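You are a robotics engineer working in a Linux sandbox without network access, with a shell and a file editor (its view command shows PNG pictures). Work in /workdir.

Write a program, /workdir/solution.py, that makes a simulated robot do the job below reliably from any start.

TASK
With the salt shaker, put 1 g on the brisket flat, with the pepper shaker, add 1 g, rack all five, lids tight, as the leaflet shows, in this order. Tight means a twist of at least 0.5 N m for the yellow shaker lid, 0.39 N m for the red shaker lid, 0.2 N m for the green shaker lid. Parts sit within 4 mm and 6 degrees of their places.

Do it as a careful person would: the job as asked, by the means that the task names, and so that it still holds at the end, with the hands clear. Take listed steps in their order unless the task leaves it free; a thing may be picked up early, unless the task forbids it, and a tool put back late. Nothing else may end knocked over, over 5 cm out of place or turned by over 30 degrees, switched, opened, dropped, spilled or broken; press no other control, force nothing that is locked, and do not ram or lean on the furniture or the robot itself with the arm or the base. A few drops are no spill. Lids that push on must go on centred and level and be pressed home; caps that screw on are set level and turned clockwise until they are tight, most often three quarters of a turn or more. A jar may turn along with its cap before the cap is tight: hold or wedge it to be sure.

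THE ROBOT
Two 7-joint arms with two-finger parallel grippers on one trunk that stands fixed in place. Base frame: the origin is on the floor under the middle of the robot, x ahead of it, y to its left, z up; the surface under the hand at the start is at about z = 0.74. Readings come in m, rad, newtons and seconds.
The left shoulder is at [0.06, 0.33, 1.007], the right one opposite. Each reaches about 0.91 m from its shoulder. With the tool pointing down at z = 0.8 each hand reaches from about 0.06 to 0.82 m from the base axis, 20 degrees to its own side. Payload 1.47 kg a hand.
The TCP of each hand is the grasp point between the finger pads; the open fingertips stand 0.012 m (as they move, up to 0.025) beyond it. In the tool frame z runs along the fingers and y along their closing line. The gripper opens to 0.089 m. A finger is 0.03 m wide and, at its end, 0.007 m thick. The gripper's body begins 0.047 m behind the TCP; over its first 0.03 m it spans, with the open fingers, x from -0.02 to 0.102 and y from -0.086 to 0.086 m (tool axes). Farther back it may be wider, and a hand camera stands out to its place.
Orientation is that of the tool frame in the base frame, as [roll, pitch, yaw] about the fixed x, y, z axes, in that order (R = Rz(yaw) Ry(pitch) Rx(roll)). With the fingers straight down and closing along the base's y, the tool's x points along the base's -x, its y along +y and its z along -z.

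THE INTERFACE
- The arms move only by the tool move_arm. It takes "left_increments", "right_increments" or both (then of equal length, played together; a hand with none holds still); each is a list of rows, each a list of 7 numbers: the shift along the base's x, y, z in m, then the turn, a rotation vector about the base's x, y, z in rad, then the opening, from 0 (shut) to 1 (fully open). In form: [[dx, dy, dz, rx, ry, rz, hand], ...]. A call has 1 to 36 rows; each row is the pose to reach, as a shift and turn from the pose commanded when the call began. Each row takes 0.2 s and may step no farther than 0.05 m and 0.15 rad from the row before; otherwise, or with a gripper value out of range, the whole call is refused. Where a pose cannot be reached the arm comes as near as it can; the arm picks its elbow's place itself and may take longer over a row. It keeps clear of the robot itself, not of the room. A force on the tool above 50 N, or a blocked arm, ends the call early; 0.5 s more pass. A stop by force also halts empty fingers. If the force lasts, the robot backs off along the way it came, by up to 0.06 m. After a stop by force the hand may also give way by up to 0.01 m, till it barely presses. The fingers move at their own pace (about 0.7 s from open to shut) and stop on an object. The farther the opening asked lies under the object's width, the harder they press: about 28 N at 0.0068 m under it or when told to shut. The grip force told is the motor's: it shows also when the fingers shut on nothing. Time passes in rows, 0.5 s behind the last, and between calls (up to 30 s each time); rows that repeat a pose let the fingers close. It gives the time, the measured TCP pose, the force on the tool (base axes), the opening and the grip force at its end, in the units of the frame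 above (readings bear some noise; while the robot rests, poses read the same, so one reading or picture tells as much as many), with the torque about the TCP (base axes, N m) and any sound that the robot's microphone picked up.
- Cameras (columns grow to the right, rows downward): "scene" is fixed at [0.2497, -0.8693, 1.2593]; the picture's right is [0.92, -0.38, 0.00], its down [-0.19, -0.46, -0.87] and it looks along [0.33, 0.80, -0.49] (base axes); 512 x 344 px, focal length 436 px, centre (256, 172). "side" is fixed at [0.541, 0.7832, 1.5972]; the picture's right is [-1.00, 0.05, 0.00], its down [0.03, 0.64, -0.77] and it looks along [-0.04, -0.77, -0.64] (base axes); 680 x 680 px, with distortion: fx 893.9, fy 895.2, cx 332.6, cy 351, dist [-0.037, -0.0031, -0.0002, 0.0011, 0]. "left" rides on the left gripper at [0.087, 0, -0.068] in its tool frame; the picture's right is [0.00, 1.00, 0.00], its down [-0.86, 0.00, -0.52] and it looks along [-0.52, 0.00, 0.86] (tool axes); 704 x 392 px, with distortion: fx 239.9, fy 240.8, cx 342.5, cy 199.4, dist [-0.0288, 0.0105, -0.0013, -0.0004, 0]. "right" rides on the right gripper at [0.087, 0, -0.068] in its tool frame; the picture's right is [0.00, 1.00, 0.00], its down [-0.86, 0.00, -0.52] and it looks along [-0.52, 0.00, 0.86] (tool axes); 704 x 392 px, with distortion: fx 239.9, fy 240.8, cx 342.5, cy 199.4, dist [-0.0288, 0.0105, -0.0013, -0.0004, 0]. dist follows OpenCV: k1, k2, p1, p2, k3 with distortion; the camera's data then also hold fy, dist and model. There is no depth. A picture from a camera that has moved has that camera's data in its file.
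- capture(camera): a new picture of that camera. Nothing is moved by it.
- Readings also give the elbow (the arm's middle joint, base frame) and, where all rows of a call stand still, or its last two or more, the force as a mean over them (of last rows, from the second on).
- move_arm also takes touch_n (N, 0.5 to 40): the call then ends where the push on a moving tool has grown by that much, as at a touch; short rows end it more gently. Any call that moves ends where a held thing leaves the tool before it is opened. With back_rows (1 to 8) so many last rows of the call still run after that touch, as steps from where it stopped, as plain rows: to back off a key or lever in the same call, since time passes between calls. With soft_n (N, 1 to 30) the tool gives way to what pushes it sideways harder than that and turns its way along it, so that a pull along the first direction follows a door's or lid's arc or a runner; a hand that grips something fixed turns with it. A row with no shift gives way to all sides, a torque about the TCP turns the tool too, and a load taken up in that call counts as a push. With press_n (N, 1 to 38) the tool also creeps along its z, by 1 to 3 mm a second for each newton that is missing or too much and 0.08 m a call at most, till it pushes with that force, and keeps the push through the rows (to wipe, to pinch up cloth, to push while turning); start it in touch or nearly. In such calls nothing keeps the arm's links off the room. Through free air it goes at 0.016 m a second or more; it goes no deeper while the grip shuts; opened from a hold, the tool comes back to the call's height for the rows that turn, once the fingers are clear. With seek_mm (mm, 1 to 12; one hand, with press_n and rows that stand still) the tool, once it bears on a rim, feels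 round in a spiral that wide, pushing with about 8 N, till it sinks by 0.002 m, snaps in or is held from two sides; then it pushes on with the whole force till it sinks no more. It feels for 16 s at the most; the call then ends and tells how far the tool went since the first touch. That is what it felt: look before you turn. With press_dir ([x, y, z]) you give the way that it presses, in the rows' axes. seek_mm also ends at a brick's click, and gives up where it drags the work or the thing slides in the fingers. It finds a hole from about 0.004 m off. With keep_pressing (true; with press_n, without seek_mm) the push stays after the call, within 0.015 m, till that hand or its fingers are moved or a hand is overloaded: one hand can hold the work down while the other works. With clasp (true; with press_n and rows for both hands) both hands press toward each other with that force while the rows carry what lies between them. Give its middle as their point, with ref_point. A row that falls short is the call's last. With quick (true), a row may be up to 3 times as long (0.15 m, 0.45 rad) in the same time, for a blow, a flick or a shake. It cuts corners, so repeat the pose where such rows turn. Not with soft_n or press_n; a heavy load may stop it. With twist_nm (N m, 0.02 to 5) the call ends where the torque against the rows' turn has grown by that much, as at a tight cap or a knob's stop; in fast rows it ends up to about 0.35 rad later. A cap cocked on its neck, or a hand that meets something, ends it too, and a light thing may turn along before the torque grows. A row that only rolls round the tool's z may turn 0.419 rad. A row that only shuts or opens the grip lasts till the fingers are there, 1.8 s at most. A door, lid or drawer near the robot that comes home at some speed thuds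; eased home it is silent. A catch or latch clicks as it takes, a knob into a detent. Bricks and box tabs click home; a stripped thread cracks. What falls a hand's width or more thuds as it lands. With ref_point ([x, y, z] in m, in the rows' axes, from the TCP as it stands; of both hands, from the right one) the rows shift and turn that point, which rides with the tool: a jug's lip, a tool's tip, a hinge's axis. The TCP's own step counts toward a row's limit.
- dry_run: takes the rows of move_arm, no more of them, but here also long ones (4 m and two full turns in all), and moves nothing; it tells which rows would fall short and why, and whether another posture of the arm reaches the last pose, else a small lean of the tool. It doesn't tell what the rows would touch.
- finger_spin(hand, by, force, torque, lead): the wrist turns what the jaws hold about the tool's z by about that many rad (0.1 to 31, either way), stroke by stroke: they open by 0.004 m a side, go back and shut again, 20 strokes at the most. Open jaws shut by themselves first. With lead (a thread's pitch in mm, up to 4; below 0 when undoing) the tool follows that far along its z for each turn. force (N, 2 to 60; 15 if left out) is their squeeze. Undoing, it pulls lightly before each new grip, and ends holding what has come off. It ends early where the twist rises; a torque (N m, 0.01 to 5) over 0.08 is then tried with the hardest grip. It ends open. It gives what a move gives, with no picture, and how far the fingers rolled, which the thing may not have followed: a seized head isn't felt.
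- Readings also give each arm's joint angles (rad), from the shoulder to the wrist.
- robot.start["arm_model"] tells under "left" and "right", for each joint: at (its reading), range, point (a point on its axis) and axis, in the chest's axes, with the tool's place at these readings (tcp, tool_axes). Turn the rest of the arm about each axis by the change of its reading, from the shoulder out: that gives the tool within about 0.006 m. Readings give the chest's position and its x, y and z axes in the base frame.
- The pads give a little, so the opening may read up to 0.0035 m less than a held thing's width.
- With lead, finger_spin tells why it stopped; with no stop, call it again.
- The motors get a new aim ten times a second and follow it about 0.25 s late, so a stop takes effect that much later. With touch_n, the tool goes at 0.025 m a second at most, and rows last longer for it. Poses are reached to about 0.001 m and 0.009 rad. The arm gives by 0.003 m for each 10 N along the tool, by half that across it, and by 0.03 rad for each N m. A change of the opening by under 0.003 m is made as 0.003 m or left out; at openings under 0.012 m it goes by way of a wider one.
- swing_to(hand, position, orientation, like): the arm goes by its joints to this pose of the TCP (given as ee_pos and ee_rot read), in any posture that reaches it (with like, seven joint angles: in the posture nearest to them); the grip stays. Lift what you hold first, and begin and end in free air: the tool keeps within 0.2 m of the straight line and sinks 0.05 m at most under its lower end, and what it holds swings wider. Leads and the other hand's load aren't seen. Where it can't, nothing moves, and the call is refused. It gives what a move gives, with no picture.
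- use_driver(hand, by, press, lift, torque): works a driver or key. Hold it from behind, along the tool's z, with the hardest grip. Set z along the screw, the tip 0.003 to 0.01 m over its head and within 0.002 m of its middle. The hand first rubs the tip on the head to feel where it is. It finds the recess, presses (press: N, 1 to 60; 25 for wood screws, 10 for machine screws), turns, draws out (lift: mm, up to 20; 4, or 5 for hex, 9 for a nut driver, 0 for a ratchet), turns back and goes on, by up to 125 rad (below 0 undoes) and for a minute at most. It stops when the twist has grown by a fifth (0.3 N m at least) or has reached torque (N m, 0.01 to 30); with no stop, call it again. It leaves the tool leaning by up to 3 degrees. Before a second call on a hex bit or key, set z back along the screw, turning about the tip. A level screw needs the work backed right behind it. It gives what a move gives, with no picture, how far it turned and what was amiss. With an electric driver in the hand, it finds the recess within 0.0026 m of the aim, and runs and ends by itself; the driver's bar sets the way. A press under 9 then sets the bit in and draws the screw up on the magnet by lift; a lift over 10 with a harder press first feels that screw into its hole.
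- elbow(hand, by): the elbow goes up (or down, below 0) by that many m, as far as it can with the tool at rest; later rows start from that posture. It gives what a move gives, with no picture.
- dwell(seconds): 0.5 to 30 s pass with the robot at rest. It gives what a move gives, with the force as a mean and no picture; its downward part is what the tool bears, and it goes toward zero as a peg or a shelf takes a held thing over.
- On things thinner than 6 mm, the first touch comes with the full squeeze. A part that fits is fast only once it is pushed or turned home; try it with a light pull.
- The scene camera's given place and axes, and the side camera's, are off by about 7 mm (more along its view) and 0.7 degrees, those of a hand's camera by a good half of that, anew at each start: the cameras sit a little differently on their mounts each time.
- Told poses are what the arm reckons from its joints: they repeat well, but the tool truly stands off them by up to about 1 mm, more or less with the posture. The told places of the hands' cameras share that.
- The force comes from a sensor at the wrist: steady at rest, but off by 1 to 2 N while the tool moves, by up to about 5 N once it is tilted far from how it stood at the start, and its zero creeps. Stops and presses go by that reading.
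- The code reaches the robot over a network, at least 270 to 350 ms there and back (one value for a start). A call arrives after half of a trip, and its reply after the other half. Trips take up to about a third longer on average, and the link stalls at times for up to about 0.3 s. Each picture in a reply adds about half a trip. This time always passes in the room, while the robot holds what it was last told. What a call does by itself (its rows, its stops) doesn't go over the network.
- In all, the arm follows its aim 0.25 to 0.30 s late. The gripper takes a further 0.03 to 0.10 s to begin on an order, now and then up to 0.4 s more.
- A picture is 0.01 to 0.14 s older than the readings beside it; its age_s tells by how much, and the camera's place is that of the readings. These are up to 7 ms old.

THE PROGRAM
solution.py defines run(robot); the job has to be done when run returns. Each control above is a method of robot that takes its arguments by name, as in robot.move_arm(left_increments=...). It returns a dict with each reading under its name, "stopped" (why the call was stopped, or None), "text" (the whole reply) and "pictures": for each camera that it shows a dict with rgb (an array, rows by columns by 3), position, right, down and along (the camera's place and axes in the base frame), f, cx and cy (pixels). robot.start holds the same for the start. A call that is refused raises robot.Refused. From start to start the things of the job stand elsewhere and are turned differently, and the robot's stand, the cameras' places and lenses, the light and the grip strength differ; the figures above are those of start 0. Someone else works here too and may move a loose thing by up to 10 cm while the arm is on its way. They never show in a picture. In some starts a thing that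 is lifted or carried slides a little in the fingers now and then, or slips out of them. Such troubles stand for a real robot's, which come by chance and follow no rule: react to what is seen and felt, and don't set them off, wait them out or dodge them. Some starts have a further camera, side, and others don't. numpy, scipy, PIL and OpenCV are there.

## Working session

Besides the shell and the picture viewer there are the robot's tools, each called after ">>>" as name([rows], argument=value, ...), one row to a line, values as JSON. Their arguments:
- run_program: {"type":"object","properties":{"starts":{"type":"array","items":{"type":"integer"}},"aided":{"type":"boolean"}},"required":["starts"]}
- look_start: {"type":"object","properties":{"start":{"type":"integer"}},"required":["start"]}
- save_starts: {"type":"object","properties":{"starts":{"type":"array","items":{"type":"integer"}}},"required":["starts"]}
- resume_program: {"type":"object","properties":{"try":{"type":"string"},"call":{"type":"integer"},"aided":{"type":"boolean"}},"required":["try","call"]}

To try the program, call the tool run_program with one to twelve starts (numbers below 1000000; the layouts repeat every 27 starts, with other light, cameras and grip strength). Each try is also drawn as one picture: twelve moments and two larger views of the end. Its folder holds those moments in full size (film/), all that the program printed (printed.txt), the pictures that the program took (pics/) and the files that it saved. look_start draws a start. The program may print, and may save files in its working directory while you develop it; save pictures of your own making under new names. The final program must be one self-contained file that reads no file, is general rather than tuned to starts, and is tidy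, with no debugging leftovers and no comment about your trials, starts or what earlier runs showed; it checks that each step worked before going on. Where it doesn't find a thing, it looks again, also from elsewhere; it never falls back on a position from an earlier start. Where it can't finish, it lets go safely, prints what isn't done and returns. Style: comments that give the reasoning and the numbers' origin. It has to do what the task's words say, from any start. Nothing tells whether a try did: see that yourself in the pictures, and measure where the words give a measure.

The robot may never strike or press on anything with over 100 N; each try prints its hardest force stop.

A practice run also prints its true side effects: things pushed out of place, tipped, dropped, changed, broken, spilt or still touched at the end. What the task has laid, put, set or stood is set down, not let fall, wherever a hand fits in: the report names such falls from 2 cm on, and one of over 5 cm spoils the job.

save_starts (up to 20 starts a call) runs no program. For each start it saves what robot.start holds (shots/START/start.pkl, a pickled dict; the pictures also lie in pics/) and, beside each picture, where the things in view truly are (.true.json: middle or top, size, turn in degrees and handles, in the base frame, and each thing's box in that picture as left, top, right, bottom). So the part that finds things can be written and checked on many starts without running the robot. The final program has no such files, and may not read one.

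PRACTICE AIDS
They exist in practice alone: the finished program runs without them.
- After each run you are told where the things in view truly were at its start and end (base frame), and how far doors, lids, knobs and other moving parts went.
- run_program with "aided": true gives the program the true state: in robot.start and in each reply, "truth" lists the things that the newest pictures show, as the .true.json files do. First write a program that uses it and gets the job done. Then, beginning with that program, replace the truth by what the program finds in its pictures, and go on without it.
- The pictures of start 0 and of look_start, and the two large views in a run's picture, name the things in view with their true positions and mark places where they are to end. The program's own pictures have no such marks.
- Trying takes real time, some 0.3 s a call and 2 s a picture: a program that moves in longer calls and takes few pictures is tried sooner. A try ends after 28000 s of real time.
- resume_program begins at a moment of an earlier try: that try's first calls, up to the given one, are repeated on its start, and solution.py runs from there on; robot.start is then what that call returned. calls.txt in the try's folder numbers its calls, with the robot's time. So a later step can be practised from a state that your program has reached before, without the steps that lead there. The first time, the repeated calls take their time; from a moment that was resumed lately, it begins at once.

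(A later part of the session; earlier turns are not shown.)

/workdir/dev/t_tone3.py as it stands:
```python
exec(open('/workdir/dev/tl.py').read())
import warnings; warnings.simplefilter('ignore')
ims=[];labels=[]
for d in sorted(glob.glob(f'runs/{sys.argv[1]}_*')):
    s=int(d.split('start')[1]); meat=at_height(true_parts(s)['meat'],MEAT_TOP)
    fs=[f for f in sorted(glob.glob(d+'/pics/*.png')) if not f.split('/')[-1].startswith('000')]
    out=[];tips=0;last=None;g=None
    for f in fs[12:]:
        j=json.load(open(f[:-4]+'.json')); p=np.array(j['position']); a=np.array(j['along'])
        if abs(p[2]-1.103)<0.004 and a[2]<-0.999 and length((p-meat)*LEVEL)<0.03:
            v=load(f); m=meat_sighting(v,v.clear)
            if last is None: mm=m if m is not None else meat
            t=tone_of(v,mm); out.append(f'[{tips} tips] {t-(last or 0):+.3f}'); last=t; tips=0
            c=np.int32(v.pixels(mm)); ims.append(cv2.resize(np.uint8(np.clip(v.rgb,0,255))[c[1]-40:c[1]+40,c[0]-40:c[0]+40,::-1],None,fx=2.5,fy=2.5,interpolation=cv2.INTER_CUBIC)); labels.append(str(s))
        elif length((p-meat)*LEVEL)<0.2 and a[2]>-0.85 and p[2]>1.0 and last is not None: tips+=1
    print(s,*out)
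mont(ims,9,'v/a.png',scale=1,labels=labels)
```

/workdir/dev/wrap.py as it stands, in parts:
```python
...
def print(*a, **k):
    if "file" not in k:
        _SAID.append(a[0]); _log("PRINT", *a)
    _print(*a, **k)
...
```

```bash
cd /workdir && md5sum solution.py solution_v2.py && wc -l solution.py && ls runs | tail -15 && ls runs/040_start312 runs/040_start312/film && OMP_NUM_THREADS=1 python3 dev/t_tone3.py 040
```

```text
2794a7f960d01ccd4cba8b06555d6c2c  solution.py
2794a7f960d01ccd4cba8b06555d6c2c  solution_v2.py
2085 solution.py
038_start285
038_start289
039_start300
040_start312
040_start313
040_start314
040_start315
040_start316
040_start317
040_start318
040_start319
040_start320
040_start321
040_start322
040_start323
runs/040_start312:
calls.txt
film
film.png
pics
printed.txt
solution.py

runs/040_start312/film:
00_0s.png
01_40s.png
02_98s.png
03_128s.png
04_186s.png
05_279s.png
06_392s.png
07_546s.png
08_758s.png
09_888s.png
10_1038s.png
11_1162s.png
312 [0 tips] -0.035 [0 tips] +0.069 [0 tips] -0.100
313 [0 tips] -0.131 [4 tips] +0.069 [7 tips] -0.078
314 [0 tips] -0.172 [4 tips] +0.090 [7 tips] -0.118
315 [0 tips] -0.119 [4 tips] +0.079 [0 tips] -0.096
316 [0 tips] -0.136 [4 tips] +0.083 [7 tips] -0.115
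317 [0 tips] -0.160 [4 tips] +0.061 [0 tips] -0.135
318 [0 tips] -0.046 [4 tips] +0.056 [0 tips] -0.105
319 [0 tips] -0.037 [0 tips] +0.066 [0 tips] -0.096
320 [0 tips] -0.063 [4 tips] +0.089 [7 tips] -0.149
321 [0 tips] -0.102 [0 tips] +0.064 [7 tips] -0.082
322 [0 tips] -0.114 [4 tips] +0.066 [0 tips] -0.112
323 [0 tips] -0.090 [4 tips] +0.063 [7 tips] -0.112
```

View /workdir/v/a.png

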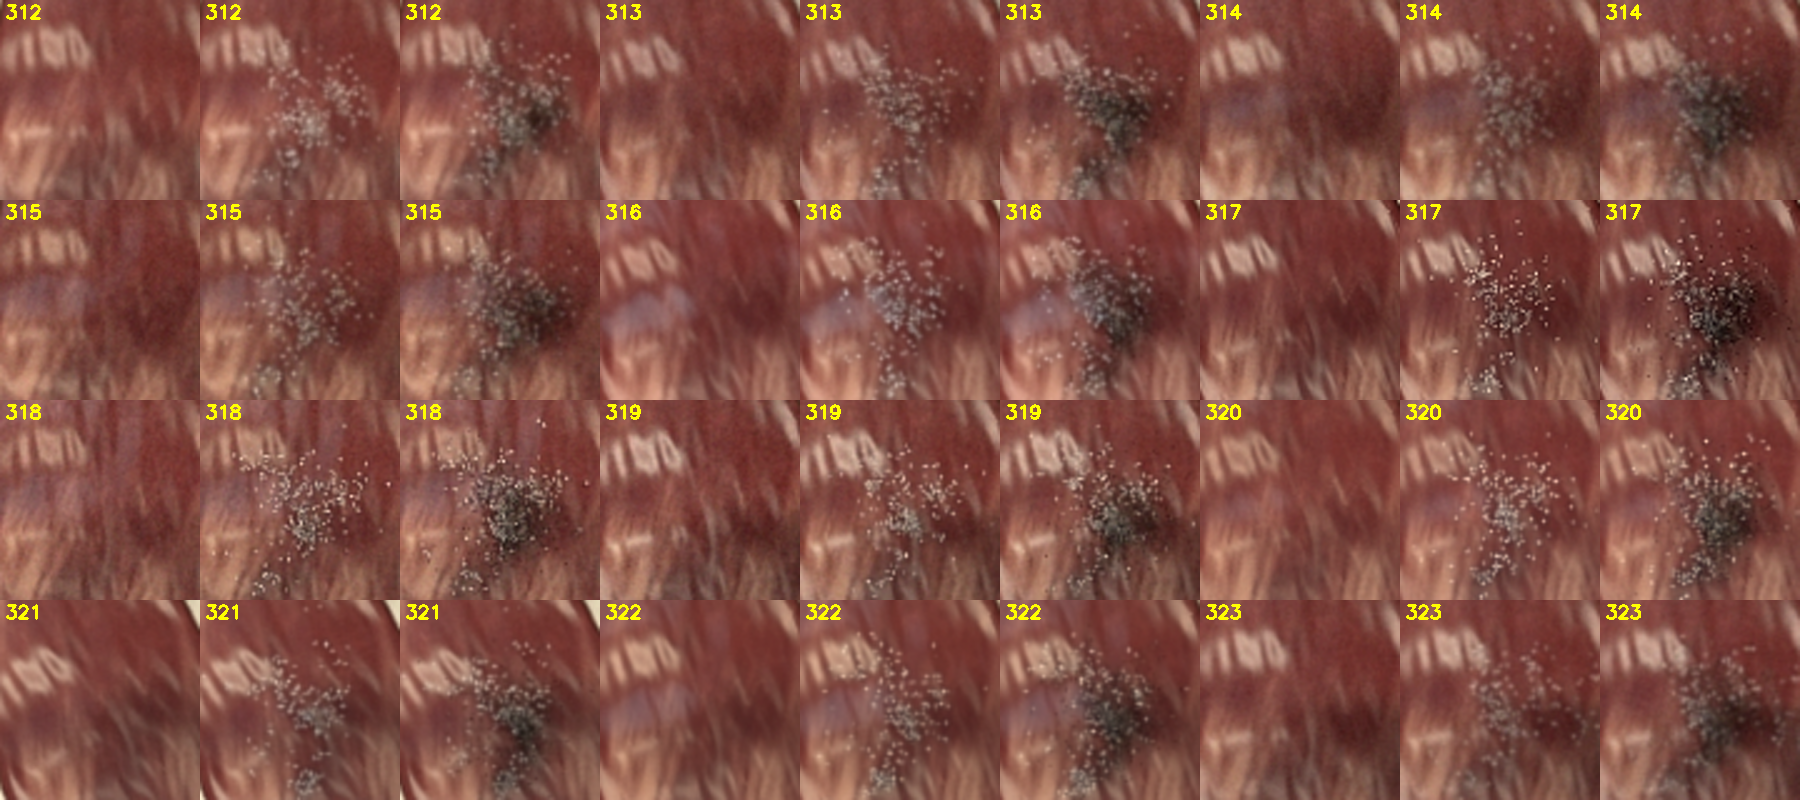

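```bash
cd /workdir && python3 - <<'E'
import glob
from PIL import Image, ImageDraw
ims=[]
for s in range(312,324):
    f=sorted(glob.glob(f'runs/040_start{s}/film/11_*.png'))[0]
    im=Image.open(f).convert('RGB'); print(s,im.size)
    ImageDraw.Draw(im).text((5,5),str(s),fill=(255,255,0))
    ims.append(im)
w=max(i.size[0] for i in ims);h=max(i.size[1] for i in ims)
M=Image.new('RGB',(w*3,h*4))
for k,i in enumerate(ims): M.paste(i,((k%3)*w,(k//3)*h))
M.save('v/end040.png'); print(M.size)
E
for s in 312 316 321; do echo == $s; cat runs/040_start$s/printed.txt; done; cat dev/t_tone3.py
```

```text
312 (640, 400)
313 (640, 400)
314 (640, 400)
315 (640, 400)
316 (640, 400)
317 (640, 400)
318 (640, 400)
319 (640, 400)
320 (640, 400)
321 (640, 400)
322 (640, 400)
323 (640, 400)
(1920, 1600)
== 312
Seasoned, racked and capped.
== 316
Trouble: the garlic shaker slipped out of the fingers
Seasoned, racked and capped.
== 321
Trouble: the salt shaker slipped out of the fingers
Seasoned, racked and capped.
exec(open('/workdir/dev/tl.py').read())
import warnings; warnings.simplefilter('ignore')
ims=[];labels=[]
for d in sorted(glob.glob(f'runs/{sys.argv[1]}_*')):
    s=int(d.split('start')[1]); meat=at_height(true_parts(s)['meat'],MEAT_TOP)
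    fs=[f for f in sorted(glob.glob(d+'/pics/*.png')) if not f.split('/')[-1].startswith('000')]
    out=[];tips=0;last=None;g=None
    for f in fs[12:]:
        j=json.load(open(f[:-4]+'.json')); p=np.array(j['position']); a=np.array(j['along'])
        if abs(p[2]-1.103)<0.004 and a[2]<-0.999 and length((p-meat)*LEVEL)<0.03:
            v=load(f); m=meat_sighting(v,v.clear)
            if last is None: mm=m if m is not None else meat
            t=tone_of(v,mm); out.append(f'[{tips} tips] {t-(last or 0):+.3f}'); last=t; tips=0
            c=np.int32(v.pixels(mm)); ims.append(cv2.resize(np.uint8(np.clip(v.rgb,0,255))[c[1]-40:c[1]+40,c[0]-40:c[0]+40,::-1],None,fx=2.5,fy=2.5,interpolation=cv2.INTER_CUBIC)); labels.append(str(s))
        elif length((p-meat)*LEVEL)<0.2 and a[2]>-0.85 and p[2]>1.0 and last is not None: tips+=1
    print(s,*out)
mont(ims,9,'v/a.png',scale=1,labels=labels)
```

View /workdir/v/end040.png

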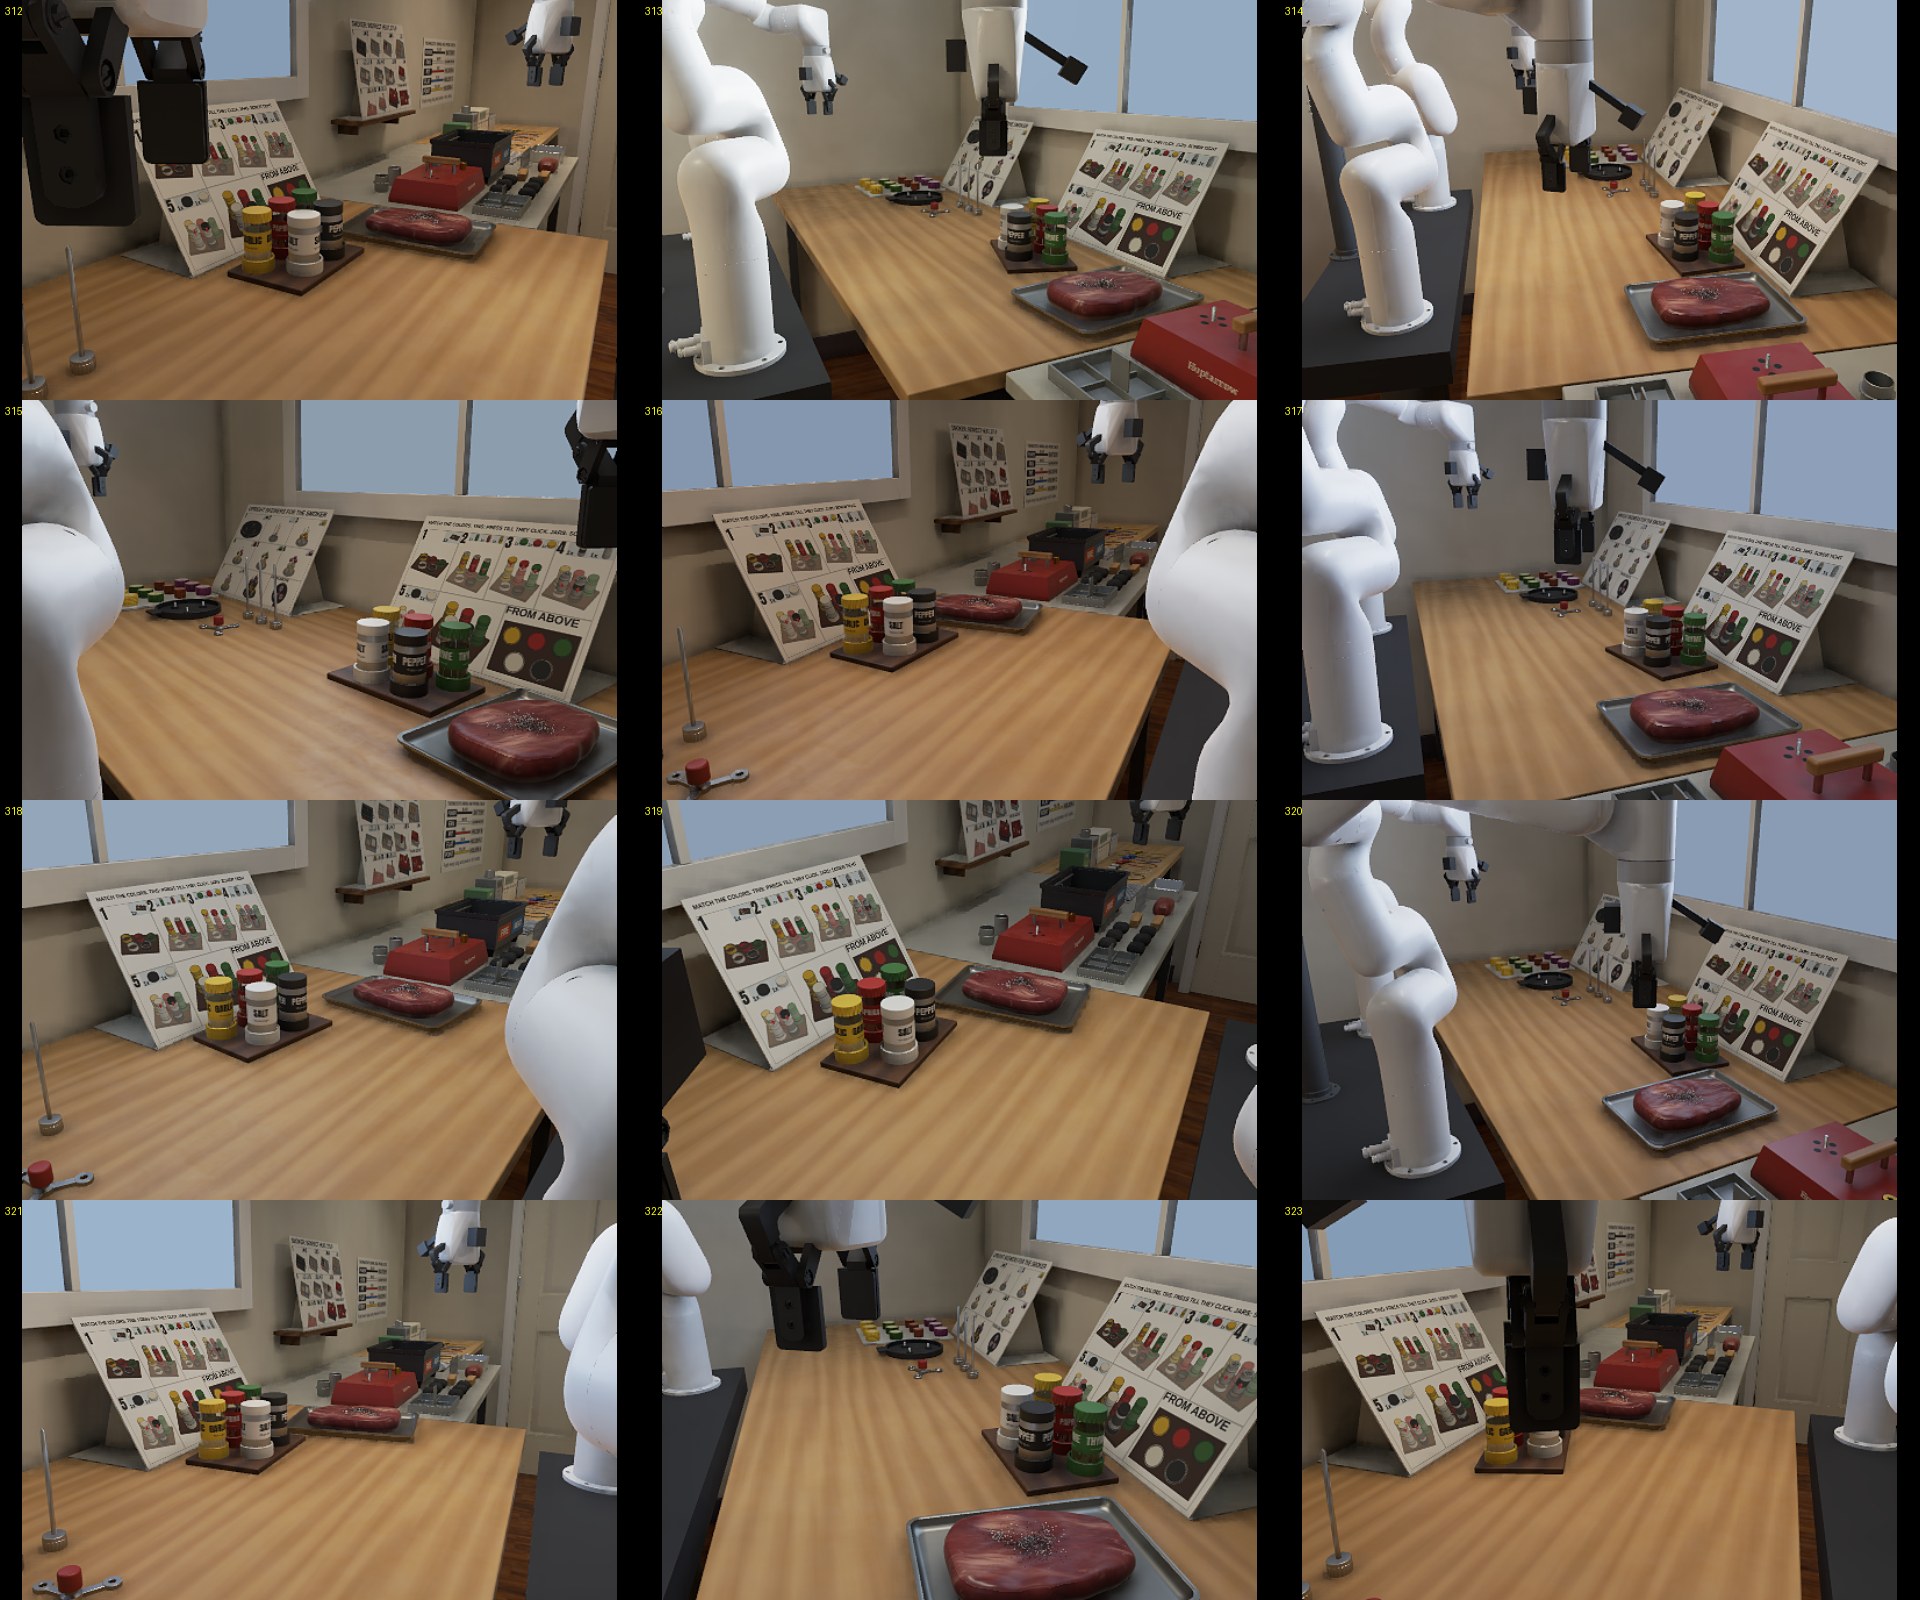

